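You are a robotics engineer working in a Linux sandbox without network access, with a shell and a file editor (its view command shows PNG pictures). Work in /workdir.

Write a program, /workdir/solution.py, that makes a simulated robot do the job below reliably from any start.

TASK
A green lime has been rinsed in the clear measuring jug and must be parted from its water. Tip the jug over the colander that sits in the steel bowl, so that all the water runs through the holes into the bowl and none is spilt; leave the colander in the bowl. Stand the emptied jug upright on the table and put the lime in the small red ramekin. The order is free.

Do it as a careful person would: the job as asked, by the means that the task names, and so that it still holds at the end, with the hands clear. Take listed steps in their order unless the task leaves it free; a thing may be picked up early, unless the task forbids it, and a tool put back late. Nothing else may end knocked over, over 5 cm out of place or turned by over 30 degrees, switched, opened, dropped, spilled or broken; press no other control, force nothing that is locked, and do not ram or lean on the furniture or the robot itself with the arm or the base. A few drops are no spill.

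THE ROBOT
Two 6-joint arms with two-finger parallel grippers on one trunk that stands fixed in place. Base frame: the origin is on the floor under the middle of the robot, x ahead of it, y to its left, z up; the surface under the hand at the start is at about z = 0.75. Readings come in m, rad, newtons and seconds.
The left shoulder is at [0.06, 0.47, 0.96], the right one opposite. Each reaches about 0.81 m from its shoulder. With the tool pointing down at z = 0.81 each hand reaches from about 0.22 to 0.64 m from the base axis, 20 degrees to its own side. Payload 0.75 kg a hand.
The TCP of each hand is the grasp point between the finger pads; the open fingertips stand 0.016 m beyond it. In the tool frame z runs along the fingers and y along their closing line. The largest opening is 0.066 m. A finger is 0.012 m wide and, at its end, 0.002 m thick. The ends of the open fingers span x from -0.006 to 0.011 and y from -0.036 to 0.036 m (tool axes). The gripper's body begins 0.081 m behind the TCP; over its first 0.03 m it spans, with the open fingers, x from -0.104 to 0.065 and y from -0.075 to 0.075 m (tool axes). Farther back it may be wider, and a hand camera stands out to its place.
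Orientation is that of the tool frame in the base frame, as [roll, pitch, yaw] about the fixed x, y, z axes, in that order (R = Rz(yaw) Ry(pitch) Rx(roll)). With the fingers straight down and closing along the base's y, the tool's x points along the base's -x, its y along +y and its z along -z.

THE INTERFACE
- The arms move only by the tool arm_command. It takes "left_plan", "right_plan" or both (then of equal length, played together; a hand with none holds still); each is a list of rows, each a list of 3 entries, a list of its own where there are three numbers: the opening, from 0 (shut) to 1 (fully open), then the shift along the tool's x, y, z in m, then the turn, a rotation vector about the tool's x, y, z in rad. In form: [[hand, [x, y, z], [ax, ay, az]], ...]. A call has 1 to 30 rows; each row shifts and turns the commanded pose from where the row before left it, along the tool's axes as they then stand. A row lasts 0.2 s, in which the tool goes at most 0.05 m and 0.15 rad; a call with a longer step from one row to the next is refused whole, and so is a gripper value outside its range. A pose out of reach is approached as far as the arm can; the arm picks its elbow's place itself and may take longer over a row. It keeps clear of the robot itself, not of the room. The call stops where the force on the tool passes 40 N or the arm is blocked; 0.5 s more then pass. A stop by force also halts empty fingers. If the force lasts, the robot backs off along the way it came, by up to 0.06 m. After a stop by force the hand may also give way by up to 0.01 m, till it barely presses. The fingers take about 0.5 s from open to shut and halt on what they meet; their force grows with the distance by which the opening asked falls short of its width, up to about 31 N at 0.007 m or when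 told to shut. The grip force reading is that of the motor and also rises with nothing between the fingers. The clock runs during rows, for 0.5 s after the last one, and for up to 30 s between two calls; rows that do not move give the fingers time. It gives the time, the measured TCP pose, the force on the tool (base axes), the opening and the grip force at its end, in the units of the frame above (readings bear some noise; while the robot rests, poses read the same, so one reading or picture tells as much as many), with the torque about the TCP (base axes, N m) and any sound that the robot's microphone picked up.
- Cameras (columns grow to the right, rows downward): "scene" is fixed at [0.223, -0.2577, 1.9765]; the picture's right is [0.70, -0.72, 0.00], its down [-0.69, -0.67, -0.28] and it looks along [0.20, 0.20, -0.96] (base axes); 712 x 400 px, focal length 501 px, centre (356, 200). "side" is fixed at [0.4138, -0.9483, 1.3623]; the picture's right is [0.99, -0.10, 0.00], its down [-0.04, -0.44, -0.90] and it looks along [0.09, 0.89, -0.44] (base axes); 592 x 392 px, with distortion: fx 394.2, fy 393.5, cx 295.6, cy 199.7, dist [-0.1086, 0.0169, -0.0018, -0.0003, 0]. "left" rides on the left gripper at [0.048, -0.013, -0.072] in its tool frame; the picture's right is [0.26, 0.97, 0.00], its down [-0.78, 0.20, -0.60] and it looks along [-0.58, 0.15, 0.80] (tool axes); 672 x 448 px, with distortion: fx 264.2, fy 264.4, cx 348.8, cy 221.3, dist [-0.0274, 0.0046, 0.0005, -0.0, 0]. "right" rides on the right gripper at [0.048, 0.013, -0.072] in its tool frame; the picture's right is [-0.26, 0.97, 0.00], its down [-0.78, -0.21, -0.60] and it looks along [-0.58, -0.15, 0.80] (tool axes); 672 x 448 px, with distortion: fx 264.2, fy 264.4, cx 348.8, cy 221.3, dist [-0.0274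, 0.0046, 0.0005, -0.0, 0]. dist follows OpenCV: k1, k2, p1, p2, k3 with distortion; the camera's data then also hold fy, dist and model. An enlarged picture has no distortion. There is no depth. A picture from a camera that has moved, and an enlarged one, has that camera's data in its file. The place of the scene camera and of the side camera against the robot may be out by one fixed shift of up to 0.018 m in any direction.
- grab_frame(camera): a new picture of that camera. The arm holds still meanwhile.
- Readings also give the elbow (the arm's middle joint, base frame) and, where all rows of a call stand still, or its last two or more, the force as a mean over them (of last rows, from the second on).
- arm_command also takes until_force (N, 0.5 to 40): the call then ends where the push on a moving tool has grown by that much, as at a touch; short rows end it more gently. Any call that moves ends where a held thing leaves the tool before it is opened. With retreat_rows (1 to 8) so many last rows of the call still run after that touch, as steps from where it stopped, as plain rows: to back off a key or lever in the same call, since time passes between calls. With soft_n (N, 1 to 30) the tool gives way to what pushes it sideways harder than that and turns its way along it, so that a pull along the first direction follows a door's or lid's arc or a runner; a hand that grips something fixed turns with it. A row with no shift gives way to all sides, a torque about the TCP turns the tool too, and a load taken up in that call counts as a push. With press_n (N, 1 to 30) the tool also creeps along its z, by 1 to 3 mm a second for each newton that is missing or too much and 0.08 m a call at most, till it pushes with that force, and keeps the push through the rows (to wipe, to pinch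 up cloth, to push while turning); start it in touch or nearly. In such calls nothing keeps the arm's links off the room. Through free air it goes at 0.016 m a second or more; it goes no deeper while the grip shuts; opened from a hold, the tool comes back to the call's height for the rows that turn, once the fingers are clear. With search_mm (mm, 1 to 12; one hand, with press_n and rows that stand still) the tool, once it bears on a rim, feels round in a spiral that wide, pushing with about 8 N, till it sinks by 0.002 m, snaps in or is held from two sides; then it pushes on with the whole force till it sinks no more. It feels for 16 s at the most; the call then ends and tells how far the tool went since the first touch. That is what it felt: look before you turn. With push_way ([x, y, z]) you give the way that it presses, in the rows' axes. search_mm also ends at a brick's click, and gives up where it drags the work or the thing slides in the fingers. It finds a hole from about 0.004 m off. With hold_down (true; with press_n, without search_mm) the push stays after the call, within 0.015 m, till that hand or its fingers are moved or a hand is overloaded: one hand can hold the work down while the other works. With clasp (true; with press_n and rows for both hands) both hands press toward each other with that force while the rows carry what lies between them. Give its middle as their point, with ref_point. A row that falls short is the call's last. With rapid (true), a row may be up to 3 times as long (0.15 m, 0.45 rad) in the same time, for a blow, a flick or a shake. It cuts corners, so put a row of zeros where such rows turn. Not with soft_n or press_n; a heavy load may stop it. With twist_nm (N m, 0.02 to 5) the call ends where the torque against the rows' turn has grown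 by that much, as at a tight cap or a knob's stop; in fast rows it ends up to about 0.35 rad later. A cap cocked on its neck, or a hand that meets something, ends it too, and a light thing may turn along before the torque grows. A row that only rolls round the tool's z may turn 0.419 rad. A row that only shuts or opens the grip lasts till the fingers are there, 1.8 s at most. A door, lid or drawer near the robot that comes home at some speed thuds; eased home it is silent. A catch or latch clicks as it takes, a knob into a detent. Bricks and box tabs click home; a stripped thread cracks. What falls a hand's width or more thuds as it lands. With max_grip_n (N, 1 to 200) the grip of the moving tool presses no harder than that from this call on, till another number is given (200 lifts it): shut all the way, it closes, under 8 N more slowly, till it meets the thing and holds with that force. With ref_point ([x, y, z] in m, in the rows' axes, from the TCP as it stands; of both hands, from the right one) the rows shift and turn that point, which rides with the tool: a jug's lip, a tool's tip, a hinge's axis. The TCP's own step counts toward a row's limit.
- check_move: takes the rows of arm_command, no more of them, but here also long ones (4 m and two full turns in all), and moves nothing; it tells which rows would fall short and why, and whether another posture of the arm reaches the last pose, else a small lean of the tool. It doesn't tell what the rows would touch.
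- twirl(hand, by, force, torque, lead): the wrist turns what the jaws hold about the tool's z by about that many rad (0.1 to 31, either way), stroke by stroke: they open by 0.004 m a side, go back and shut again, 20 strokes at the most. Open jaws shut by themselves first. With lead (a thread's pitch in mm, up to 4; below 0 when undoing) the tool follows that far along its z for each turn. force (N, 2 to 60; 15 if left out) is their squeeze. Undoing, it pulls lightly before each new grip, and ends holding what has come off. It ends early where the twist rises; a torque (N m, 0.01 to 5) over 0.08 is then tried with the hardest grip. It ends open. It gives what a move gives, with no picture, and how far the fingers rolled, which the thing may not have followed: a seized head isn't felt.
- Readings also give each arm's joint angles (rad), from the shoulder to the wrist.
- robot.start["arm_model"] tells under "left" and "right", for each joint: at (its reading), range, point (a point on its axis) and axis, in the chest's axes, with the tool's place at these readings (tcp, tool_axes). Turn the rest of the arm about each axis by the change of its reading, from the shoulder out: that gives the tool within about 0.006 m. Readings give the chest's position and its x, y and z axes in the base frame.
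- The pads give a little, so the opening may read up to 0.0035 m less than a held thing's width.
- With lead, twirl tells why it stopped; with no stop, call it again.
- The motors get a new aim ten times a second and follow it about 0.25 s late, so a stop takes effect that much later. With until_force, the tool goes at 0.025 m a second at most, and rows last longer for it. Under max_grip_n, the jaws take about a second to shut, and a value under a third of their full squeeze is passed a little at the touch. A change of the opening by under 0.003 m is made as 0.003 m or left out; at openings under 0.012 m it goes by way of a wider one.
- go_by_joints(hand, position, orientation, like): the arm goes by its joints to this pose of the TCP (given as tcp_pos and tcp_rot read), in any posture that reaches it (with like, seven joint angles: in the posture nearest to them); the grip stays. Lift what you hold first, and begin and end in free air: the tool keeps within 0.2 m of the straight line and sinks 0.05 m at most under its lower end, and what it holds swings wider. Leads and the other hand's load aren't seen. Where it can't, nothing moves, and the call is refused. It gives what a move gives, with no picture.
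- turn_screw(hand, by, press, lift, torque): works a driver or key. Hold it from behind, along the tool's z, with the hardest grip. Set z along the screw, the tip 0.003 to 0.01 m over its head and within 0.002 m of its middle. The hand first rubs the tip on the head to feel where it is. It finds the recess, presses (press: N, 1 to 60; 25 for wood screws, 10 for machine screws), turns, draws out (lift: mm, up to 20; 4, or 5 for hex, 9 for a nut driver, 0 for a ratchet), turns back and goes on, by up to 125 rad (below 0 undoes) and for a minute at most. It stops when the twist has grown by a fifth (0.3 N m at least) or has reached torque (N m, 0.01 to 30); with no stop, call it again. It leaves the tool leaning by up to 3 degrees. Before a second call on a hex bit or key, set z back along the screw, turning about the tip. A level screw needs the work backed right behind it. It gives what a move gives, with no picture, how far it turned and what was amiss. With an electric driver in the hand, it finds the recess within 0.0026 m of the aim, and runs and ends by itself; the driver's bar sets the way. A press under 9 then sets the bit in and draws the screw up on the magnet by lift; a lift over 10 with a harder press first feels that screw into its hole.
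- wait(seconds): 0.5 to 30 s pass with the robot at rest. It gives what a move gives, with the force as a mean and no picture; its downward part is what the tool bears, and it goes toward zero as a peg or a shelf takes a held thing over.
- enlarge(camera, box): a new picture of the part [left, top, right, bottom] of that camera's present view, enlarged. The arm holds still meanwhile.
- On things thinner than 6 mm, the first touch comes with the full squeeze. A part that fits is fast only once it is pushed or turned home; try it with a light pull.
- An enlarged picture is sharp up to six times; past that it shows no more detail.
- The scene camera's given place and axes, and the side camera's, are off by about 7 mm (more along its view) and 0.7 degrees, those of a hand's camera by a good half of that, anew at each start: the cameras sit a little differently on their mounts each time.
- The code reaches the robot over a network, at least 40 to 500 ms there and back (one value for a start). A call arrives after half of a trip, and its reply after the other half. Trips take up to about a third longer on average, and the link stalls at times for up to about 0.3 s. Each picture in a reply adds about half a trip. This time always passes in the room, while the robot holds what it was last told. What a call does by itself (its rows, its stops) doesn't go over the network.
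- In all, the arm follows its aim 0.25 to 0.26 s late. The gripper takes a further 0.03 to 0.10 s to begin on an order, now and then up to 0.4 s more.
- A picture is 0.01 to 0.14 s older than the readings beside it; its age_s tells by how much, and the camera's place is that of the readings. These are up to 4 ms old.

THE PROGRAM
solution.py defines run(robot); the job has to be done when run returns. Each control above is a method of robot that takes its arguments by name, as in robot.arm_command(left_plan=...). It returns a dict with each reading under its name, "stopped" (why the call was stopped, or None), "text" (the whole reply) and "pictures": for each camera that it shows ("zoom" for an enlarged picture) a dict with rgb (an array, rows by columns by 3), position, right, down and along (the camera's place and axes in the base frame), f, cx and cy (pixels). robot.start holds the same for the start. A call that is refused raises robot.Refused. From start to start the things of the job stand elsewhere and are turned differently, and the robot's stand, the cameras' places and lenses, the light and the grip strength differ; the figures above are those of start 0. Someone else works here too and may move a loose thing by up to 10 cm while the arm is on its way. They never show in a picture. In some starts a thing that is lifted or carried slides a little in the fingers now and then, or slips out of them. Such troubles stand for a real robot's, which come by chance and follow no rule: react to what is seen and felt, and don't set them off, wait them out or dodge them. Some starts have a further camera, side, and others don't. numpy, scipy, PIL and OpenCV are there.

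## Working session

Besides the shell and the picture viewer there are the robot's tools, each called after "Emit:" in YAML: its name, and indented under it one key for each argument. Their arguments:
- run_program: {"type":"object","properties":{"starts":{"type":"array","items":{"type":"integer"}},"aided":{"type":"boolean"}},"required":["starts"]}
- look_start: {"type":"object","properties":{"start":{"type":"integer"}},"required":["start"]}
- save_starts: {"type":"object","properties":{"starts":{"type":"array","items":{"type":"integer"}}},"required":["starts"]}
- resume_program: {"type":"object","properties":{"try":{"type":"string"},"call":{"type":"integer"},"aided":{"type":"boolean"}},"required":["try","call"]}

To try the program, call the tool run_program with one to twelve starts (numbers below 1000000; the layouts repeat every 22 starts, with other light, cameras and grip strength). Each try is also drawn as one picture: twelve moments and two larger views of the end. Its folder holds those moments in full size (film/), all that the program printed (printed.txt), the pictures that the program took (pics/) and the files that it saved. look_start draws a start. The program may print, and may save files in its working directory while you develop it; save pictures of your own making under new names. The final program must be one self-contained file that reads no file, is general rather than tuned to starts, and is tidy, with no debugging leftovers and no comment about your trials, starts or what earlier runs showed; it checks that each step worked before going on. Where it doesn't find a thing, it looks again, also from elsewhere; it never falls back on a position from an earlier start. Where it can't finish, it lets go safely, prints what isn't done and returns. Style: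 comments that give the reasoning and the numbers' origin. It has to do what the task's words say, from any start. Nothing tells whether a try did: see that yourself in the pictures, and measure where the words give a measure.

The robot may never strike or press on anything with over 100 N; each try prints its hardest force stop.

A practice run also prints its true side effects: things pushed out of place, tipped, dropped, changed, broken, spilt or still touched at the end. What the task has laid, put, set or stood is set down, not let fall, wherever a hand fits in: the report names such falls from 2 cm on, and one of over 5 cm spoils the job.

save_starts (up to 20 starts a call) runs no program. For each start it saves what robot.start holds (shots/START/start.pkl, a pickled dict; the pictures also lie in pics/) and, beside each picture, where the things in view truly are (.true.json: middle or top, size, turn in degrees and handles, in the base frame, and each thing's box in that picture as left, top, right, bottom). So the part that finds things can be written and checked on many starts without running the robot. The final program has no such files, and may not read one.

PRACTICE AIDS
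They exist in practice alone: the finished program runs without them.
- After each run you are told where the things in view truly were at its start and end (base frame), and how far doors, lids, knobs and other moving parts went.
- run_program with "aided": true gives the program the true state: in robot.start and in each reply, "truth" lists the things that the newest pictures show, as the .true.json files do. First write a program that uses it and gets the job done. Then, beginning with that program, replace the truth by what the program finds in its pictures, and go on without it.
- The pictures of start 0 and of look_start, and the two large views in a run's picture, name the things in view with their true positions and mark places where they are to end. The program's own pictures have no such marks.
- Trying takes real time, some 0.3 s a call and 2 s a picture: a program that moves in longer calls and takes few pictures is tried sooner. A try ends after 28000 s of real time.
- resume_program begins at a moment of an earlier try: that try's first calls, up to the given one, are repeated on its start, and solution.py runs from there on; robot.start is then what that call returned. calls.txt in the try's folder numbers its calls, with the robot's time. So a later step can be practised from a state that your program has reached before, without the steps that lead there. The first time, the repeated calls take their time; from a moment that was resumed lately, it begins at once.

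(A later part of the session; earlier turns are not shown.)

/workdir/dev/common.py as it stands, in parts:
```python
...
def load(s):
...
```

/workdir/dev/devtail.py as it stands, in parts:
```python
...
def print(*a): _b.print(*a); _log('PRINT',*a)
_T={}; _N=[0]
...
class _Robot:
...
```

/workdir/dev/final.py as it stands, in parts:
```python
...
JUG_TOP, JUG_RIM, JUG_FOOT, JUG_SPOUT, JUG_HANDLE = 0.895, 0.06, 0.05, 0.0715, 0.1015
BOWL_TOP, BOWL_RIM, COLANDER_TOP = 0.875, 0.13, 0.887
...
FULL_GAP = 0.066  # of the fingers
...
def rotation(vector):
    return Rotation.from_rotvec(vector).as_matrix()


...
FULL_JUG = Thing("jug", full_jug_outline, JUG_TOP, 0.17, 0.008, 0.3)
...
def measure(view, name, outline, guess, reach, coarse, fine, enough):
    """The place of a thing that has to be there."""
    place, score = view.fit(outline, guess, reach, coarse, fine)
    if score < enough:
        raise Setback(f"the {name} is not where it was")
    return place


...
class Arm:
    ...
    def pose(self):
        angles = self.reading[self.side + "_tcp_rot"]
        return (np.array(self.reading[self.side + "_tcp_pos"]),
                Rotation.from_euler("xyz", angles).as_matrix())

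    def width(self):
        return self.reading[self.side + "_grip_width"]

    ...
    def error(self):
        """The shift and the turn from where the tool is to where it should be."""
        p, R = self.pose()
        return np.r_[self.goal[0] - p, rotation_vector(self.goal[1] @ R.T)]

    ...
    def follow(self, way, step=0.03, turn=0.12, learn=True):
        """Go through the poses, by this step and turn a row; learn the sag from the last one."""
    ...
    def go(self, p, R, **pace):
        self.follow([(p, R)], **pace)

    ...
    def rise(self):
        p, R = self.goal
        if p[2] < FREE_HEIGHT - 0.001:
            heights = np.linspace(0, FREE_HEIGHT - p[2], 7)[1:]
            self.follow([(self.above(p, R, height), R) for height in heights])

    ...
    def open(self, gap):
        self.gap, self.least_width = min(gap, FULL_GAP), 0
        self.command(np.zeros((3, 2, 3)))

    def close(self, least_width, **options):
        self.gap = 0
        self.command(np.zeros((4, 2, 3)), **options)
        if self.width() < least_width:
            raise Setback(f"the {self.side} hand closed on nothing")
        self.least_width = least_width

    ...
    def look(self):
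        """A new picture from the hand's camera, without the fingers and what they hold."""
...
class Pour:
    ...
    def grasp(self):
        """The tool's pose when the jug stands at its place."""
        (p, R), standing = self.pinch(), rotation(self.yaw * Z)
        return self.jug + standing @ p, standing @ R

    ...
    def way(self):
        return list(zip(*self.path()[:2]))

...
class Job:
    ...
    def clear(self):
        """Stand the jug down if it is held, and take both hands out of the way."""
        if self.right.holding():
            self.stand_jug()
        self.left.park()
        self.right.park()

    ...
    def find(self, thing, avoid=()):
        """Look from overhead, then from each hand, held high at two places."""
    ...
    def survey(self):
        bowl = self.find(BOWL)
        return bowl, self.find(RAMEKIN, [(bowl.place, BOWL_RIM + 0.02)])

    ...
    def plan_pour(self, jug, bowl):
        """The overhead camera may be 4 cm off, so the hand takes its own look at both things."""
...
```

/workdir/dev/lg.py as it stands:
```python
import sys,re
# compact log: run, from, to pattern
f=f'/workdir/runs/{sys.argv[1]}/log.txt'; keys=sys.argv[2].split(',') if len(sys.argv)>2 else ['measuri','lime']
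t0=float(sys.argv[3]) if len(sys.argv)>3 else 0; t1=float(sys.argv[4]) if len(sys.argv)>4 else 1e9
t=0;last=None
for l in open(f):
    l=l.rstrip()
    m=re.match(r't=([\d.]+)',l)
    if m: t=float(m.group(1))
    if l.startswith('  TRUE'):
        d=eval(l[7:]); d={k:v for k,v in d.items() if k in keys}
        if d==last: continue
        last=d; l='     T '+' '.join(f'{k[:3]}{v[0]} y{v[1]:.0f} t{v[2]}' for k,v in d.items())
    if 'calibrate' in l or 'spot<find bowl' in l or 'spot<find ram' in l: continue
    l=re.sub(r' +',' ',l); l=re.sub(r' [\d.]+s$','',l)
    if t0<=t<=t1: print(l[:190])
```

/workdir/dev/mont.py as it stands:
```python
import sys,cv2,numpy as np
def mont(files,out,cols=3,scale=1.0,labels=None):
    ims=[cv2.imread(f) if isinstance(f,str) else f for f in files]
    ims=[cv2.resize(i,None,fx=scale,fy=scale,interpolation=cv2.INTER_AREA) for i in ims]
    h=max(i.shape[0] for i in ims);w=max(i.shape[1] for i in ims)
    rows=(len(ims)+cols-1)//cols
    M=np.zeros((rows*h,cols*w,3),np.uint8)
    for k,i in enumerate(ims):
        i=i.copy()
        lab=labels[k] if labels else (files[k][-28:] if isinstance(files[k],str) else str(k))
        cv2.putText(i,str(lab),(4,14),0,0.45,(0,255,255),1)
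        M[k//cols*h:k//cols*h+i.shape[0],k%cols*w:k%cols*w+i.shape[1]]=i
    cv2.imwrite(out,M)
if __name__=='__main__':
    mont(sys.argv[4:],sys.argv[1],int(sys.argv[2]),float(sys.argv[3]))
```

```bash
cd /workdir; cat > dev/exp_grip.py <<'EOF'

# ======== experiment: how firm is the pinch? ========
def _true_jug():
    T=_T['measuring jug']; c=np.array(T['centre'],float); yaw=np.radians(T['yaw'])
    return c-0.015*rotation(yaw*Z)@X+0.073*Z, yaw, T['tilt']
def _exp(robot):
    job=Job(robot); arm=job.right; job.clear()
    bowl,ramekin=job.survey()
    jug=job.find(FULL_JUG,[(bowl.place,BOWL_RIM+0.03),(ramekin.place,0.09)])
    job.plan_pour(jug,bowl); first=job.pour
    yaw0=first.yaw-_true_jug()[1]
    for k,force in enumerate([200,18,200,18,200,18,200,18]):
        pour=job.pour=copy.copy(first)
        if k:
            c,yaw,_=_true_jug(); pour.jug=c+off; pour.yaw=yaw+yaw0
        try:
            p,R=pour.grasp(); arm.go(p-0.11*R[:,2],R)
            if k==0:
                pour.jug=measure(arm.look(),"jug",rim_outline,pour.jug,[0.021,0.021,0.012],0.003,0.0015,0.2)
                pour.jug[2]=(pour.jug[2]+JUG_TOP)/2; off=pour.jug-_true_jug()[0]
            p,R=pour.grasp(); arm.go(p-0.05*R[:,2],R); arm.go(p,R,step=0.02,learn=False)
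            rel=lambda:'%5.1f t%d w%.1f'%(1000*(_true_jug()[0][2]-arm.pose()[0][2]),_true_jug()[2],1000*arm.width())
            out=[rel()]
            arm.close(0.001,**({'max_grip_n':force} if k else {})); out.append(rel()+' F%.0f'%arm.reading['right_grip_force'])
            arm.go(p+0.03*Z,R,step=0.015); out.append(rel())
            if k==0: arm.look()
            arm.follow(pour.way()[:1]); out.append(rel())
            arm.follow([(p+0.045*Z,R),(p+0.1*Z,R),(p+0.03*Z,R)]); out.append(rel())
            for height in np.arange(0.015,-0.03,-0.008):
                arm.go(p+height*Z,R,learn=False)
                if arm.error()[2]<-0.005: break
            arm.goal=arm.pose()[0],R
        except Setback as why:
            out.append(str(why))
        print(k,force,np.degrees([pour.around,pour.pitch]),' | '.join(out))
        arm.open(0.025); arm.open(FULL_GAP); arm.rise()
        if _true_jug()[2]>10: break
def run(robot): _exp(_Robot(robot))
EOF
cat dev/final.py dev/devtail.py dev/exp_grip.py > solution.py
```

```text
(no output)
```

Emit:
run_program:
  starts: [13,14,17,8,0,3]
  aided: true

```text
start 13: the program ran to its end; ended at 98 s after 65 calls; force stops 0; side effects: measuring jug is still touched; picture: runs/013_start13/film.png
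truly, at the start (base frame, m): measuring jug middle [0.43, -0.225, 0.822], turned 90.0 degrees; steel mixing bowl middle [0.47, 0.04, 0.812], turned 90.0 degrees; side table top top [0.57, -0.02, 0.75], turned 90.0 degrees; lime middle [0.43, -0.24, 0.777], turned 90.0 degrees; ramekin middle [0.332, 0.339, 0.773], turned 23.0 degrees; colander middle [0.47, 0.04, 0.824], turned 90.0 degrees
truly, at the end (base frame, m): measuring jug middle [0.235, -0.208, 0.841], turned 146.0 degrees; steel mixing bowl middle [0.47, 0.04, 0.812], turned 90.0 degrees; side table top top [0.57, -0.02, 0.75], turned 90.0 degrees; lime middle [0.241, -0.216, 0.79], turned -91.0 degrees; ramekin middle [0.332, 0.339, 0.773], turned 23.0 degrees; colander middle [0.47, 0.04, 0.824], turned 90.0 degrees
0 200 [48. 65.]  22.5 t0 w66.0 |  22.5 t0 w3.3 F32 |  20.7 t2 w3.3 |  20.1 t1 w3.3 |  20.4 t2 w3.3
1 18 [48. 65.]  22.7 t0 w65.3 |  23.2 t0 w3.3 F17 |  20.9 t2 w3.3 |  19.5 t2 w3.0 |  19.4 t2 w3.0
2 200 [48. 65.]  23.4 t0 w66.0 |  23.3 t0 w3.3 F33 |  20.3 t2 w3.3 | the right hand lost what it held
3 18 [48. 65.]  23.5 t0 w66.0 |  24.7 t0 w3.6 F16 |  20.9 t5 w3.3 | the right hand lost what it held
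4 200 [48. 65.]  24.6 t0 w66.0 |  26.1 t2 w3.6 F33 |  21.8 t3 w2.6 | the right hand lost what it held

start 14: the program ran to its end; ended at 198 s after 115 calls; force stops 0; side effects: spilled 4 ml or g; something was spilt; picture: runs/013_start14/film.png
truly, at the start (base frame, m): measuring jug middle [0.366, -0.235, 0.822], turned 90.0 degrees; steel mixing bowl middle [0.406, 0.03, 0.812], turned 90.0 degrees; side table top top [0.57, 0.03, 0.75], turned 90.0 degrees; lime middle [0.366, -0.25, 0.777], turned 90.0 degrees; ramekin middle [0.306, 0.412, 0.773], turned 178.0 degrees; colander middle [0.406, 0.03, 0.824], turned 90.0 degrees
truly, at the end (base frame, m): measuring jug middle [0.251, -0.132, 0.822], turned 147.0 degrees; steel mixing bowl middle [0.406, 0.03, 0.812], turned 90.0 degrees; side table top top [0.57, 0.03, 0.75], turned 90.0 degrees; lime middle [0.276, -0.159, 0.777], turned 62.0 degrees; ramekin middle [0.306, 0.412, 0.773], turned 178.0 degrees; colander middle [0.406, 0.03, 0.824], turned 90.0 degrees
0 200 [40. 65.]  27.5 t0 w65.9 |  28.4 t1 w4.0 F32 |  28.1 t3 w2.9 |  28.4 t3 w3.0 |  27.9 t3 w2.9
1 18 [40. 65.]  27.1 t0 w65.3 |  27.6 t0 w4.8 F20 |  23.6 t5 w4.3 |  25.3 t6 w4.3 |  22.3 t5 w3.0
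2 200 [40. 65.]  28.6 t0 w65.9 |  29.7 t2 w4.8 F32 |  28.7 t5 w3.0 |  30.2 t5 w3.0 |  29.3 t5 w3.0
3 18 [40. 65.]  26.3 t0 w65.4 |  28.0 t2 w4.0 F20 |   8.7 t5 w3.8 |   9.5 t4 w3.5 |   8.4 t4 w3.5
4 200 [40. 65.]  28.8 t0 w65.9 |  28.8 t1 w5.0 F32 |   8.7 t2 w2.9 | the right hand lost what it held
5 18 [40. 65.]  25.7 t0 w65.9 |  26.3 t1 w3.4 F20 |  24.5 t2 w3.4 |  24.9 t2 w3.4 |  25.1 t1 w3.2
6 200 [40. 65.]  27.8 t0 w65.9 |  28.7 t2 w5.0 F32 |  27.5 t4 w4.2 |  28.2 t4 w4.2 |  27.6 t4 w4.2
7 18 [40. 65.]  27.5 t0 w65.4 |  28.3 t2 w3.5 F19 |  26.3 t2 w3.0 |  22.5 t5 w2.9 |  15.5 t11 w2.9

start 17: the program ran to its end; ended at 165 s after 103 calls; force stops 0; side effects: none; picture: runs/013_start17/film.png
truly, at the start (base frame, m): measuring jug middle [0.38, -0.164, 0.822], turned 90.0 degrees; steel mixing bowl middle [0.42, 0.101, 0.812], turned 90.0 degrees; side table top top [0.52, 0.03, 0.75], turned 90.0 degrees; lime middle [0.38, -0.179, 0.777], turned 90.0 degrees; ramekin middle [0.412, 0.393, 0.773], turned -14.0 degrees; colander middle [0.42, 0.101, 0.824], turned 90.0 degrees
truly, at the end (base frame, m): measuring jug middle [0.276, -0.096, 0.822], turned 151.0 degrees; steel mixing bowl middle [0.42, 0.101, 0.812], turned 90.0 degrees; side table top top [0.52, 0.03, 0.75], turned 90.0 degrees; lime middle [0.291, -0.101, 0.778], turned 119.0 degrees; ramekin middle [0.412, 0.393, 0.773], turned -14.0 degrees; colander middle [0.42, 0.101, 0.824], turned 90.0 degrees
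0 200 [48. 65.]  22.1 t0 w66.0 |  22.0 t0 w4.2 F32 |  17.3 t6 w4.2 |  16.8 t6 w4.2 |  18.0 t6 w4.2
1 18 [48. 65.]  21.6 t0 w66.0 |  20.8 t0 w3.9 F20 |  16.3 t6 w3.9 |  17.5 t6 w3.6 |  17.2 t6 w3.6
2 200 [48. 65.]  21.9 t0 w65.7 |  22.2 t0 w4.8 F32 |  16.8 t8 w4.5 |  15.3 t10 w4.2 |   9.9 t13 w3.9
3 18 [48. 65.]  19.9 t0 w66.0 |  19.5 t1 w4.5 F18 |  -4.4 t2 w3.6 | -17.6 t14 w3.3 | -11.0 t3 w3.0
4 200 [48. 65.]  23.1 t0 w65.4 |  22.9 t0 w5.1 F32 |  16.7 t9 w4.5 | the right hand lost what it held
5 18 [48. 65.]  20.1 t0 w66.0 |  20.0 t0 w4.8 F19 |  14.2 t9 w4.5 |  14.7 t9 w4.5 |  13.9 t9 w4.5
6 200 [48. 65.]  21.5 t0 w65.4 |  21.5 t0 w4.8 F32 |  15.1 t9 w4.2 |  14.9 t11 w4.2 |  15.1 t10 w4.2
7 18 [48. 65.]  21.6 t0 w66.0 |  22.4 t0 w5.1 F20 |  10.4 t12 w3.3 | the right hand lost what it held

start 8: the program ran to its end; ended at 206 s after 118 calls; force stops 0; side effects: none; picture: runs/013_start8/film.png
truly, at the start (base frame, m): measuring jug middle [0.43, -0.252, 0.822], turned 90.0 degrees; steel mixing bowl middle [0.47, 0.013, 0.812], turned 90.0 degrees; lime middle [0.43, -0.267, 0.777], turned 90.0 degrees; ramekin middle [0.315, 0.249, 0.773], turned -92.0 degrees; colander middle [0.47, 0.013, 0.824], turned 90.0 degrees
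truly, at the end (base frame, m): measuring jug middle [0.475, -0.268, 0.822], turned 80.0 degrees; steel mixing bowl middle [0.47, 0.013, 0.812], turned 90.0 degrees; lime middle [0.482, -0.305, 0.778], turned 46.0 degrees; ramekin middle [0.315, 0.249, 0.773], turned -92.0 degrees; colander middle [0.47, 0.013, 0.824], turned 90.0 degrees
0 200 [48. 65.]  31.7 t0 w66.1 |  33.1 t2 w4.3 F33 |  29.4 t6 w3.4 |  29.3 t6 w3.4 |  30.3 t5 w3.4
1 18 [48. 65.]  29.3 t0 w65.3 |  29.3 t0 w5.6 F17 |  24.8 t6 w5.4 |  24.6 t7 w5.4 |  24.3 t6 w5.4
2 200 [48. 65.]  29.4 t0 w65.7 |  29.5 t0 w5.2 F33 |  25.5 t5 w4.9 |  25.6 t6 w4.9 |  25.1 t5 w4.9
3 18 [48. 65.]  28.1 t0 w66.1 |  28.4 t0 w5.6 F16 |  23.9 t6 w5.4 |  22.8 t6 w5.4 |  23.8 t6 w5.4
4 200 [48. 65.]  30.2 t0 w66.1 |  31.0 t0 w5.6 F33 |   8.3 t6 w4.0 |   4.8 t10 w3.8 |   4.4 t8 w3.1
5 18 [48. 65.]  28.5 t0 w65.3 |  29.1 t0 w5.6 F16 |  24.9 t6 w5.4 |  23.6 t7 w5.4 |  23.9 t6 w5.4
6 200 [48. 65.]  29.9 t0 w65.5 |  30.1 t0 w5.2 F33 |  25.6 t5 w4.9 |  25.7 t6 w4.9 |  26.3 t5 w4.9
7 18 [48. 65.]  28.4 t0 w66.1 |  29.1 t0 w4.9 F17 |  23.5 t7 w4.5 |  20.4 t8 w3.4 |  20.9 t7 w3.4

start 0: the program ran to its end; ended at 181 s after 110 calls; force stops 0; side effects: spilled 10 ml or g; measuring jug was dropped, not set down; something was spilt; picture: runs/013_start0/film.png
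truly, at the start (base frame, m): measuring jug middle [0.38, -0.178, 0.822], turned 90.0 degrees; steel mixing bowl middle [0.42, 0.087, 0.812], turned 90.0 degrees; side table top top [0.52, 0.03, 0.75], turned 90.0 degrees; lime middle [0.38, -0.193, 0.777], turned 90.0 degrees; ramekin middle [0.467, 0.321, 0.773], turned -117.0 degrees; colander middle [0.42, 0.087, 0.824], turned 90.0 degrees
truly, at the end (base frame, m): measuring jug middle [0.294, -0.064, 0.822], turned 119.0 degrees; steel mixing bowl middle [0.419, 0.088, 0.812], turned 88.0 degrees; side table top top [0.52, 0.03, 0.75], turned 90.0 degrees; lime middle [0.308, -0.08, 0.777], turned -19.0 degrees; ramekin middle [0.467, 0.321, 0.773], turned -117.0 degrees; colander middle [0.419, 0.088, 0.824], turned 86.0 degrees
0 200 [40. 65.]  31.4 t0 w66.0 |  32.4 t2 w4.4 F31 |  30.5 t3 w3.7 |  30.9 t4 w3.7 |  29.4 t9 w2.8
1 18 [40. 65.]  29.1 t0 w66.0 |  29.2 t0 w4.6 F19 |  26.6 t3 w4.4 |  27.6 t2 w4.4 |  26.9 t3 w4.4
2 200 [40. 65.]  30.9 t0 w66.0 |  32.0 t2 w4.1 F31 |  29.4 t5 w3.0 |  29.0 t9 w2.8 |  27.7 t8 w2.8
3 18 [40. 65.]  33.0 t0 w66.0 |  33.4 t0 w5.5 F19 |  26.5 t7 w3.0 |  26.5 t7 w3.0 |  26.7 t7 w3.0
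4 200 [40. 65.]  30.0 t0 w65.8 |  32.9 t3 w3.9 F31 |  30.4 t4 w3.0 |  31.0 t4 w3.0 |  31.0 t4 w3.0
5 18 [40. 65.]  31.1 t0 w66.0 |  32.5 t2 w4.6 F20 |  28.5 t4 w3.7 | the right hand lost what it held
6 200 [40. 65.]  29.6 t0 w66.0 |  29.9 t0 w4.6 F31 |  27.8 t2 w4.4 | the right hand lost what it held
7 18 [40. 65.]  31.1 t0 w65.5 |  31.1 t0 w5.5 F18 |  27.6 t5 w4.4 |  27.7 t5 w4.1 |  28.1 t6 w3.9

start 3: the program ran to its end; ended at 115 s after 78 calls; force stops 11, the hardest at 54 N; side effects: mixing bowl was pushed out of place; picture: runs/013_start3/film.png
truly, at the start (base frame, m): measuring jug middle [0.38, -0.327, 0.822], turned 90.0 degrees; steel mixing bowl middle [0.42, -0.062, 0.812], turned 90.0 degrees; side table top top [0.52, 0.03, 0.75], turned 90.0 degrees; lime middle [0.38, -0.342, 0.777], turned 90.0 degrees; ramekin middle [0.345, 0.181, 0.773], turned -146.0 degrees; colander middle [0.42, -0.062, 0.824], turned 90.0 degrees
truly, at the end (base frame, m): measuring jug middle [0.621, -0.161, 0.822], turned 72.0 degrees; steel mixing bowl middle [0.444, -0.034, 0.812], turned 130.0 degrees; side table top top [0.52, 0.03, 0.75], turned 90.0 degrees; lime middle [0.619, -0.174, 0.777], turned 89.0 degrees; ramekin middle [0.345, 0.181, 0.773], turned -146.0 degrees; colander middle [0.444, -0.034, 0.824], turned 131.0 degrees; apple middle [0.6, 0.208, 0.783], turned 90.0 degrees
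0 200 [56. 60.]  29.5 t0 w65.9 | the right hand closed on nothing
1 18 [56. 60.]  30.5 t0 w65.9 | the right hand closed on nothing
2 200 [56. 60.]  29.4 t0 w65.9 | the right hand closed on nothing
3 18 [56. 60.]  32.7 t0 w65.9 | the right hand closed on nothing
4 200 [56. 60.]  -5.7 t0 w65.9 |  -4.6 t0 w55.3 F0 | the right hand lost what it held
5 18 [56. 60.]  -5.7 t0 w65.9 |  -4.6 t0 w55.3 F0 | the right hand lost what it held | the right arm is blocked
6 200 [56. 60.]  -8.5 t0 w65.4 | the right hand closed on nothing
7 18 [56. 60.] -11.7 t0 w65.7 | the right hand closed on nothing
```

```bash
cd /workdir; python dev/lg.py 013_start3 measuri,jug 8 50 | head -60
```

```text
t=10.5 r look_down<plan_pour p=[ 0.3443 -0.0847 1.014 ] e=[-1.2 -3.1 5.8] [ 0.9 -0.5 0.2] sag=[-1. -2. 4.] D=0.542 F=23 w=0.0659
 FIT v8 plan_pour<_exp bowl_outline [ 0.434 -0.08 0.879] score 0.55 err [ 14. -18. 4.]
t=14.5 r plan_pour<_exp p=[ 0.3507 -0.3774 1.016 ] e=[ 2.1 2.3 -1.2] [-0.4 -0.1 -0.1] sag=[ 0. -0. 3.] D=0.375 F=15 w=0.0659
 FIT v9 plan_pour<_exp rim_outline [ 0.375 -0.3625 0.889 ] score 0.60 err [ -5. -20. -6.]
 FIT v9 plan_pour<_exp jug_outline [ 0.375 -0.3625 0.889 -1.5562] score 0.39 err [ -5. -20. -6.]
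t=16.4 r _exp<run p=[ 0.2954 -0.3772 0.9605] e=[ 1.8 -0.2 -2.2] [-0.4 0.3 -0.3] sag=[ 2. -0. 1.] D=0.250 F=12 w=0.0659
 FIT v10 _exp<run rim_outline [ 0.3555 -0.355 0.886 ] score 0.35 err [-25. -13. -9.]
t=18.1 r _exp<run p=[ 0.2931 -0.3459 0.9083] e=[ 1. 1.2 -0.5] [ 0.1 -0.6 0.5] sag=[3. 1. 0.] D=0.220 F=8 w=0.0659
 T mea[0.406, -0.309, 0.822] y93 t0
 STOPPED stopped in row 4 (right hand): the force on the tool passed its limit at 54 N (the readings are from after the stop); the commanded pose is now the measured one
t=20.5 r _exp<run p=[ 0.31 -0.3252 0.8655] e=[-2.2 1.4 -1. ] [-0.1 0.4 0. ] sag=[3. 1. 0.] D=0.217 F=8 w=0.0659
 GRIP right 0.0 0.0 26.2
PRINT 0 200 [56. 60.] 29.5 t0 w65.9 | the right hand closed on nothing
 GRIP right 0.025 0.0251 0.0
 GRIP right 0.066 0.0659 0.1
t=27.1 r _exp<run p=[ 0.309 -0.325 0.9638] e=[-1.2 1.2 -3.8] [-0. 1.5 0.2] sag=[ 2. 2. -3.] D=0.267 F=11 w=0.0659
t=28.3 r _exp<run p=[ 0.3047 -0.3559 0.9602] e=[ 0.7 0. -0.4] [-0.4 0.2 0.2] sag=[ 2. 2. -3.] D=0.262 F=13 w=0.0659
t=29.7 r _exp<run p=[ 0.3214 -0.331 0.9076] e=[-1. 1. 0.2] [ 0.1 -0.7 -0.2] sag=[ 1. 2. -3.] D=0.248 F=11 w=0.0657
 T mea[0.432, -0.29, 0.822] y95 t0
 STOPPED stopped in row 4 (right hand): the force on the tool passed its limit at 46 N (the readings are from after the stop); the commanded pose is now the measured one
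t=32.1 r _exp<run p=[ 0.3345 -0.3074 0.8645] e=[-1.5 -0.9 0. ] [ 0.2 -0.1 0.1] sag=[ 1. 2. -3.] D=0.248 F=8 w=0.0659
 GRIP right 0.0 0.0 7.4
PRINT 1 18 [56. 60.] 30.5 t0 w65.9 | the right hand closed on nothing
 GRIP right 0.025 0.0251 0.1
 GRIP right 0.066 0.0659 0.0
t=40.7 r _exp<run p=[ 0.3327 -0.3078 0.9606] e=[ 0.3 -0.5 -0.6] [ 0. 0.4 -0.2] sag=[ 2. 2. -3.] D=0.292 F=10 w=0.0659
t=41.9 r _exp<run p=[ 0.3306 -0.3401 0.9586] e=[2. 0.6 1.2] [ 0.1 -0.3 0.2] sag=[ 3. 3. -2.] D=0.287 F=14 w=0.0659
t=43.3 r _exp<run p=[ 0.3444 -0.3139 0.9056] e=[2.4 0.8 2.2] [ 0.1 -0.5 0. ] sag=[ 5. 3. -1.] D=0.277 F=13 w=0.0657
 T mea[0.458, -0.272, 0.822] y97 t0
 STOPPED stopped in row 4 (right hand): the force on the tool passed its limit at 40 N (the readings are from after the stop); the commanded pose is now the measured one
t=45.7 r _exp<run p=[ 0.3616 -0.2897 0.8656] e=[-3. -1.3 -1.1] [ 0.3 -0.1 0.1] sag=[ 5. 3. -1.] D=0.278 F=13 w=0.0659
 GRIP right 0.0 0.0 25.7
PRINT 2 200 [56. 60.] 29.4 t0 w65.9 | the right hand closed on nothing
 GRIP right 0.025 0.0251 0.1
 T mea[0.459, -0.272, 0.823] y98 t0
 GRIP right 0.066 0.0659 0.0
 T mea[0.459, -0.272, 0.822] y98 t0
```

View /workdir/runs/013_start3/film.png

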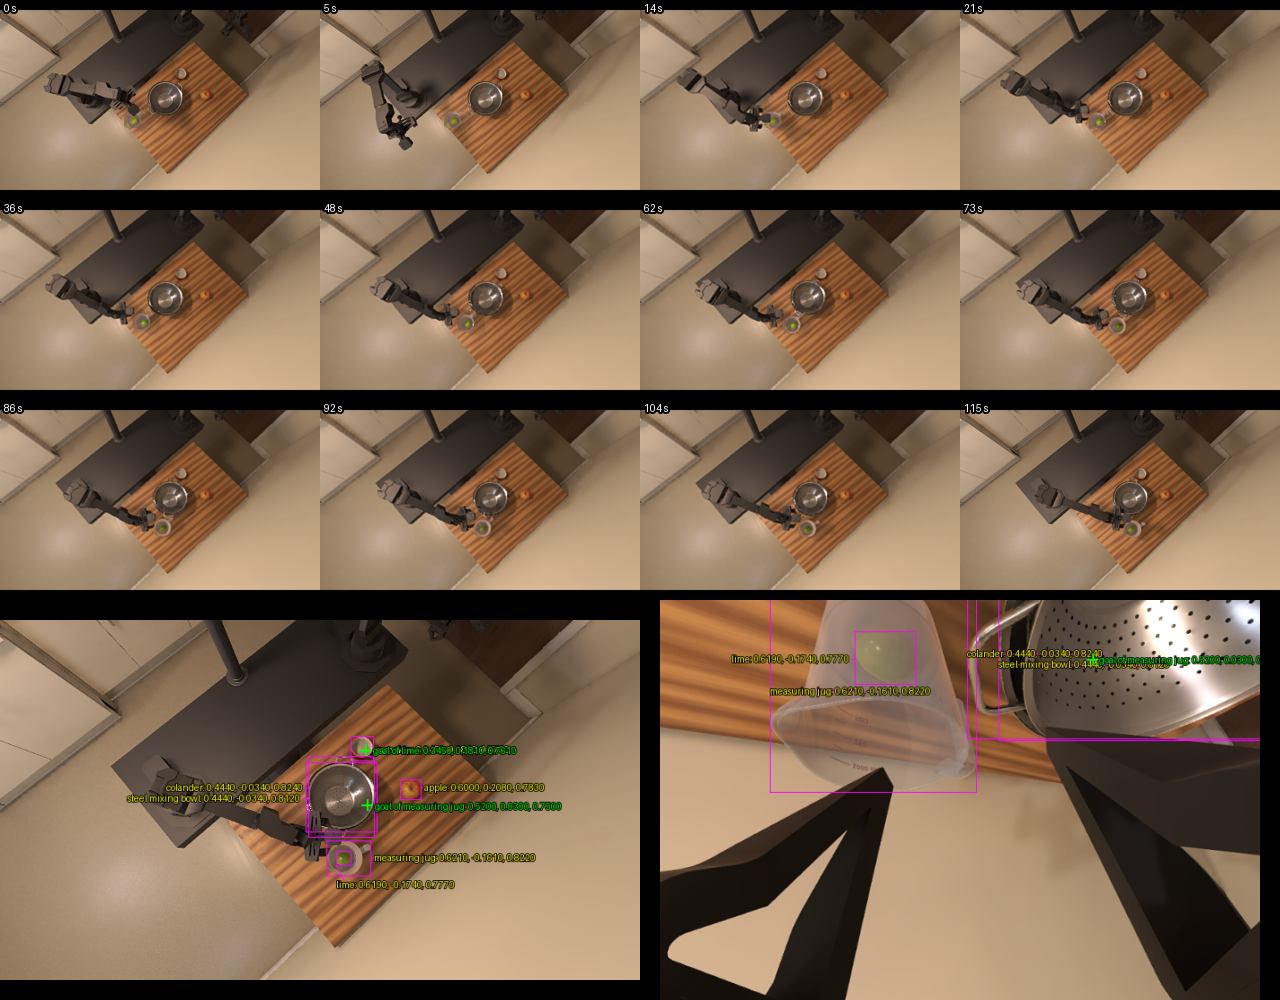

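```bash
cd /workdir; ls dev runs | head -120 | tr '\n' ' '; for r in runs/00[1-6]*; do echo "== $r"; head -c 500 $r/solution.py | head -5; done 2>/dev/null | head -60; python dev/mont.py /tmp/m.png 2 1.0 runs/013_start3/v09.jpg runs/013_start3/v10.jpg
```

```text
dev: a1.py common.py core.py devhead.py devtail.py e1.py e2.py e3.py exp_grip.py final.py final_v1.py fits.py kin.py lg.py lib.py m1.png m2.png mont.py old_solution.py show.py t1.py t10.py t11.py t12.py t13.py t14.py t15.py t2.py t3.py t4.py t5.py t6.py t7.py t8.py t9.py table.py v1.py v10.py v11.py v12.py v13.py v2.py v3.py v4.py v5.py v6.py v7.py v8.py v9.py vision.py vt.py  runs: 003_start0 004_start0 005_start0 006_start0 007_start0 008_start1 008_start10 008_start11 008_start2 008_start3 008_start4 008_start5 008_start6 008_start7 008_start8 008_start9 009_start12 009_start13 009_start14 009_start15 009_start16 009_start17 009_start18 009_start19 009_start20 009_start21 009_start26 009_start33 010_start0 010_start1 011_start0 011_start1 011_start10 011_start11 011_start2 011_start3 011_start4 011_start5 011_start6 011_start7 011_start8 011_start9 012_start0 012_start11 012_start12 012_start13 012_start14 012_start15 012_start16 012_start17 012_start3 012_start5 012_start7 012_start9 013_start0 013_start13 013_start14 013_start17 013_start3 013_start8 == runs/003_start0
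import numpy as np, time
from scipy.spatial.transform import Rotation as Rot
def pose(r,h): return np.array(r[h+'_tcp_pos']), Rot.from_euler('xyz',r[h+'_tcp_rot']).as_matrix()
def rows_to(p0,R0,p1,R1,g,step=0.04,ang=0.12):
    rv=Rot.from_matrix(R0.T@R1).as_rotvec()
== runs/004_start0
import numpy as np, time, pickle
from scipy.spatial.transform import Rotation as Rot
def pose(r,h): return np.array(r[h+'_tcp_pos']), Rot.from_euler('xyz',r[h+'_tcp_rot']).as_matrix()
def rot(axis,a): 
    axis=np.array(axis,float); return Rot.from_rotvec(axis/np.linalg.norm(axis)*a).as_matrix()
== runs/005_start0
import numpy as np, time, pickle
from scipy.spatial.transform import Rotation as Rot
def pose(r,h): return np.array(r[h+'_tcp_pos']), Rot.from_euler('xyz',r[h+'_tcp_rot']).as_matrix()
def rot(axis,a): 
    axis=np.array(axis,float); return Rot.from_rotvec(axis/np.linalg.norm(axis)*a).as_matrix()
== runs/006_start0
import numpy as np, time, pickle
from scipy.spatial.transform import Rotation as Rot
def pose(r,h): return np.array(r[h+'_tcp_pos']), Rot.from_euler('xyz',r[h+'_tcp_rot']).as_matrix()
def rot(axis,a): 
    axis=np.array(axis,float); return Rot.from_rotvec(axis/np.linalg.norm(axis)*a).as_matrix()
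```

View /tmp/m.png

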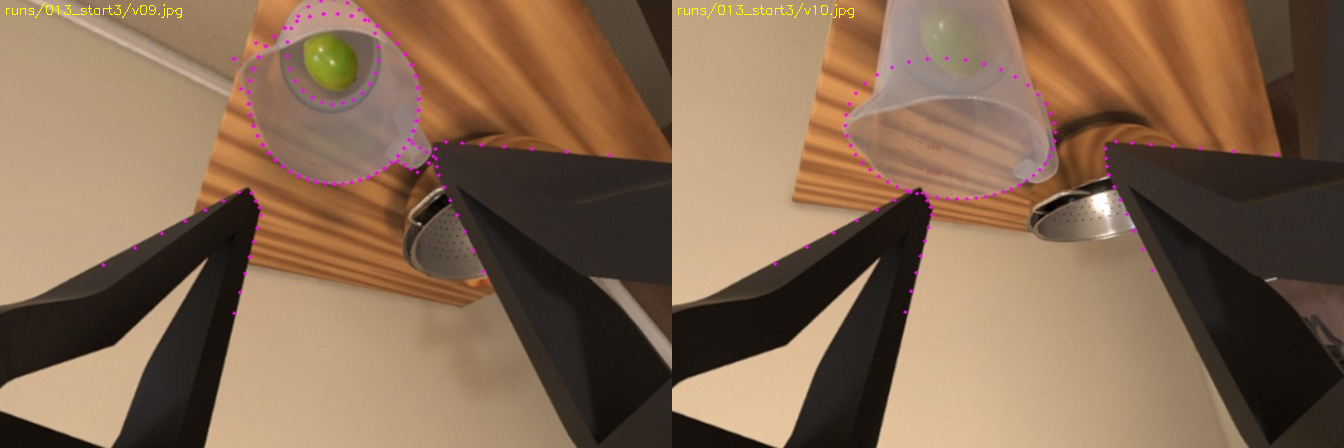

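```bash
cd /workdir; python - <<'EOF'
import json,glob
f=sorted(glob.glob('shots/0/**/*.true.json',recursive=True)); print(f)
d=json.load(open([x for x in f if 'side' in x][0]))
for t in (d if isinstance(d,list) else d.get('things',d)): print(t)
EOF
ls runs/005_start0/pics runs/004_start0/pics | head -80 | tr '\n' ' '; cat dev/table.py | head -30
```

```text
['shots/0/pics/000_left.true.json', 'shots/0/pics/000_right.true.json', 'shots/0/pics/000_scene.true.json', 'shots/0/pics/000_side.true.json']
{'name': 'measuring jug', 'centre': [0.38, -0.178, 0.822], 'size': [0.173, 0.12, 0.145], 'yaw': 90.0, 'tilt': 0, 'foot_top_z': [0.75, 0.895], 'handles': [[0.38, -0.098, 0.83]], 'box': [214, 221, 269, 303]}
{'name': 'steel mixing bowl', 'centre': [0.42, 0.087, 0.812], 'size': [0.26, 0.256, 0.125], 'yaw': 90.0, 'tilt': 0, 'foot_top_z': [0.75, 0.875], 'box': [212, 184, 303, 239]}
{'name': 'side table top', 'top': [0.52, 0.03, 0.75], 'size': [0.88, 0.62], 'yaw': 90.0}
{'name': 'lime', 'centre': [0.38, -0.193, 0.777], 'size': [0.059, 0.048, 0.046], 'yaw': 90.0, 'tilt': 0, 'foot_top_z': [0.754, 0.8], 'box': [235, 269, 255, 285]}
{'name': 'ramekin', 'centre': [0.467, 0.321, 0.773], 'size': [0.09, 0.088, 0.046], 'yaw': -117.0, 'tilt': 0, 'foot_top_z': [0.75, 0.796]}
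{'name': 'colander', 'centre': [0.42, 0.087, 0.824], 'size': [0.3, 0.236, 0.125], 'yaw': 90.0, 'tilt': 0, 'foot_top_z': [0.762, 0.887], 'handles': [[0.42, 0.234, 0.883], [0.42, -0.06, 0.883]], 'box': [215, 169, 299, 215]}
runs/004_start0/pics: 000_left.json 000_left.png 000_right.json 000_right.png 000_scene.json 000_scene.png 000_side.json 000_side.png 002_right.json 002_right.png 003_zoom.json 003_zoom.png 004_zoom.json 004_zoom.png 005_zoom.json 005_zoom.png 007_right.json 007_right.png 008_zoom.json 008_zoom.png 012_zoom.json 012_zoom.png 015_zoom.json 015_zoom.png 017_zoom.json 017_zoom.png 021_right.json 021_right.png  runs/005_start0/pics: 000_left.json 000_left.png 000_right.json 000_right.png 000_scene.json 000_scene.png 000_side.json 000_side.png 003_right.json 003_right.png 006_right.json 006_right.png 007_zoom.json 007_zoom.png 009_right.json 009_right.png 010_zoom.json 010_zoom.png 012_zoom.json 012_zoom.png 015_right.json 015_right.png 016_zoom.json 016_zoom.png 018_zoom.json 018_zoom.png 021_zoom.json 021_zoom.png 023_zoom.json 023_zoom.png 025_zoom.json 025_zoom.png 026_right.json 026_right.png 029_zoom.json 029_zoom.png 030_right.json 030_right.png 033_zoom.json 033_zoom.png 035_zoom.json 035_zoom.png 037_zoom.json 037_zoom.png 038_right.json 038_right.png 040_zoom.json 040_zoom.png 043_zoom.json import json,pickle,glob,sys
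import numpy as np
for s in range(11,40):
    d=pickle.load(open(f'shots/{s}/start.pkl','rb'))
    T={}
    for f in glob.glob(f'shots/{s}/pics/*.true.json'):
        for t in json.load(open(f))['things']: T[t['name']]=t
    j=T['measuring jug'];b=T['steel mixing bowl'];l=T['lime'];r=T['ramekin'];c=T.get('colander',{});tb=T.get('side table top',{})
    print(s,'J',j['centre'][:2],j['yaw'],'| B',b['centre'][:2],c.get('yaw'),'| R',r['centre'][:2],'| T',tb.get('top'),tb.get('yaw'),[k for k in T if k not in('measuring jug','steel mixing bowl','lime','ramekin','colander','side table top')], len(d['pictures']), 'L',np.round(d['left_tcp_pos'],2),'R',np.round(d['right_tcp_pos'],2))
```

```bash
cd /workdir; python dev/mont.py /tmp/m.png 3 0.9 runs/004_start0/pics/003_zoom.png runs/004_start0/pics/005_zoom.png runs/004_start0/pics/008_zoom.png runs/004_start0/pics/012_zoom.png runs/004_start0/pics/015_zoom.png runs/004_start0/pics/017_zoom.png; tail -40 runs/004_start0/solution.py; cat runs/004_start0/printed.txt | head -30
```

```text
        rows,p,R=s.rows(way,step,ang)
        for i in range(0,len(rows),30):
            r=s.robot.arm_command(**{s.h+'_plan':rows[i:i+30]},**k); s.last=r
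            if r['stopped']:
                print('STOP',r['stopped']); s.p,s.R=pose(r,s.h); s.show(); return r
        s.p,s.R=p,R
        s.show()
        return r
    def go(s,p,R=None,**k): return s.path([(p,s.R if R is None else R)],**k)
    def grip(s,g,n=2,**k):
        s.g=g; r=s.robot.arm_command(**{s.h+'_plan':[[g,[0,0,0],[0,0,0]]]*n},**k); s.last=r; s.show(); return r
    def show(s):
        r=s.last;h=s.h;p,R=pose(r,h)
        print(f"t={r['t']} {h} p={np.round(p,4)} err={np.round((p-s.p)*1000,1)} rerr={np.round(np.degrees(Rot.from_matrix(R@s.R.T).as_rotvec()),1)} F={r[h+'_ft_force']} T={r[h+'_wrist_torque']} w={r[h+'_grip_width']} gf={r[h+'_grip_force']} q={r[h+'_joint angles']}", [ (k,v) for k,v in r.items() if 'sound' in k or 'heard' in k])
def truth(r): return {t['name']:t for t in r['truth']}
def zoom(robot,cam,P,size):
    c=robot.start['pictures'][cam]; u,v=proj(c,P); w=size*c['f']/((np.array(P)-c['position'])@c['along'])/2
    H,W=c['rgb'].shape[:2]
    return robot.enlarge(camera=cam,box=[int(max(0,u-w*W/H)),int(max(0,v-w)),int(min(W,u+w*W/H)),int(min(H,v+w))])
def run(robot):
    A=Arm(robot,'right')
    R=rot(Y,-0.75)@DOWN
    A.go([0.29,-0.15,0.96],R)
    robot.grab_frame(camera='right')
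    robot.enlarge(camera='right',box=[200,0,500,200])
    zoom(robot,'side',A.p+[-0.05,0,0],0.35)
    zoom(robot,'scene',A.p+[-0.05,0,0],0.35)
    A.grip(0)
    robot.grab_frame(camera='right')
    zoom(robot,'side',A.p+[-0.05,0,0],0.35)
    A.grip(1)
    A.go([0.4,-0.2,1.05],DOWN)
    zoom(robot,'side',A.p+[0,0,0.08],0.3)
    A.go([0.4,-0.2,1.05],rot(Z,np.pi/2)@DOWN)
    zoom(robot,'side',A.p+[0,0,0.08],0.3)
    A.grip(0)
    zoom(robot,'side',A.p+[0,0,0.08],0.3)
    A.go([0.36,-0.02,1.02],DOWN)
    A.go([0.34,-0.02,0.96],DOWN)
    robot.grab_frame(camera='right')
t=2.2 right p=[ 0.2901 -0.1491  0.965 ] err=[0.1 0.9 5. ] rerr=[ 0.7 -0.2 -0.6] F=[2.4, 7.1, 5.7] T=[-0.28, 0.0, -0.33] w=0.066 gf=0.2 q=[1.286, 0.042, 0.0, 2.039, -0.878, 1.018, 1.768] []
t=4.6 right p=[ 0.2897 -0.1493  0.964 ] err=[-0.3  0.7  4. ] rerr=[ 0.5 -0.3 -0.3] F=[0.3, 0.6, 3.1] T=[-0.14, 0.0, -0.2] w=0.0 gf=23.7 q=[1.288, 0.042, 0.0, 2.044, -0.885, 1.014, 1.77] []
t=6.8 right p=[ 0.2894 -0.1493  0.9638] err=[-0.6  0.7  3.8] rerr=[ 0.4 -0.3 -0.2] F=[0.8, -2.5, 1.9] T=[0.18, 0.05, 0.19] w=0.066 gf=0.0 q=[1.29, 0.042, 0.0, 2.044, -0.885, 1.014, 1.77] []
t=8.9 right p=[ 0.3975 -0.2     1.0511] err=[-2.5  0.   1.1] rerr=[ 0.5 -0.4  0.1] F=[-14.5, -12.8, -9.4] T=[0.16, -0.26, -0.01] w=0.066 gf=0.0 q=[0.674, 0.244, 0.0, 1.279, 0.003, 1.607, 0.67] []
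t=12.8 right p=[ 0.3985 -0.2006  1.0524] err=[-1.5 -0.6  2.4] rerr=[ 0.6  0.1 -0.4] F=[-5.8, -4.4, -2.6] T=[-0.08, -0.09, -0.03] w=0.066 gf=0.0 q=[0.668, 0.251, 0.0, 1.264, 0.009, 1.621, -0.897] []
t=14.6 right p=[ 0.3986 -0.2005  1.0524] err=[-1.4 -0.5  2.4] rerr=[ 0.6  0.1 -0. ] F=[-4.2, -3.3, -1.4] T=[-0.09, 0.0, 0.04] w=0.0 gf=23.5 q=[0.668, 0.251, 0.0, 1.264, 0.009, 1.621, -0.902] []
t=18.2 right p=[ 0.3595 -0.0194  1.0246] err=[-0.5  0.6  4.6] rerr=[0.1 0.  0.2] F=[-16.8, -25.6, -11.0] T=[0.35, -0.13, 0.04] w=0.0 gf=23.5 q=[0.983, 0.806, 0.0, 0.426, 0.002, 1.909, 0.979] []
t=19.3 right p=[ 0.34   -0.0177  0.9459] err=[  0.    2.3 -14.1] rerr=[-1.8  1.1  0.1] F=[18.9, 29.4, 3.8] T=[-0.27, 0.21, 0.08] w=0.0 gf=23.5 q=[1.016, 0.703, 0.0, 0.885, 0.0, 1.592, 1.014] []
```

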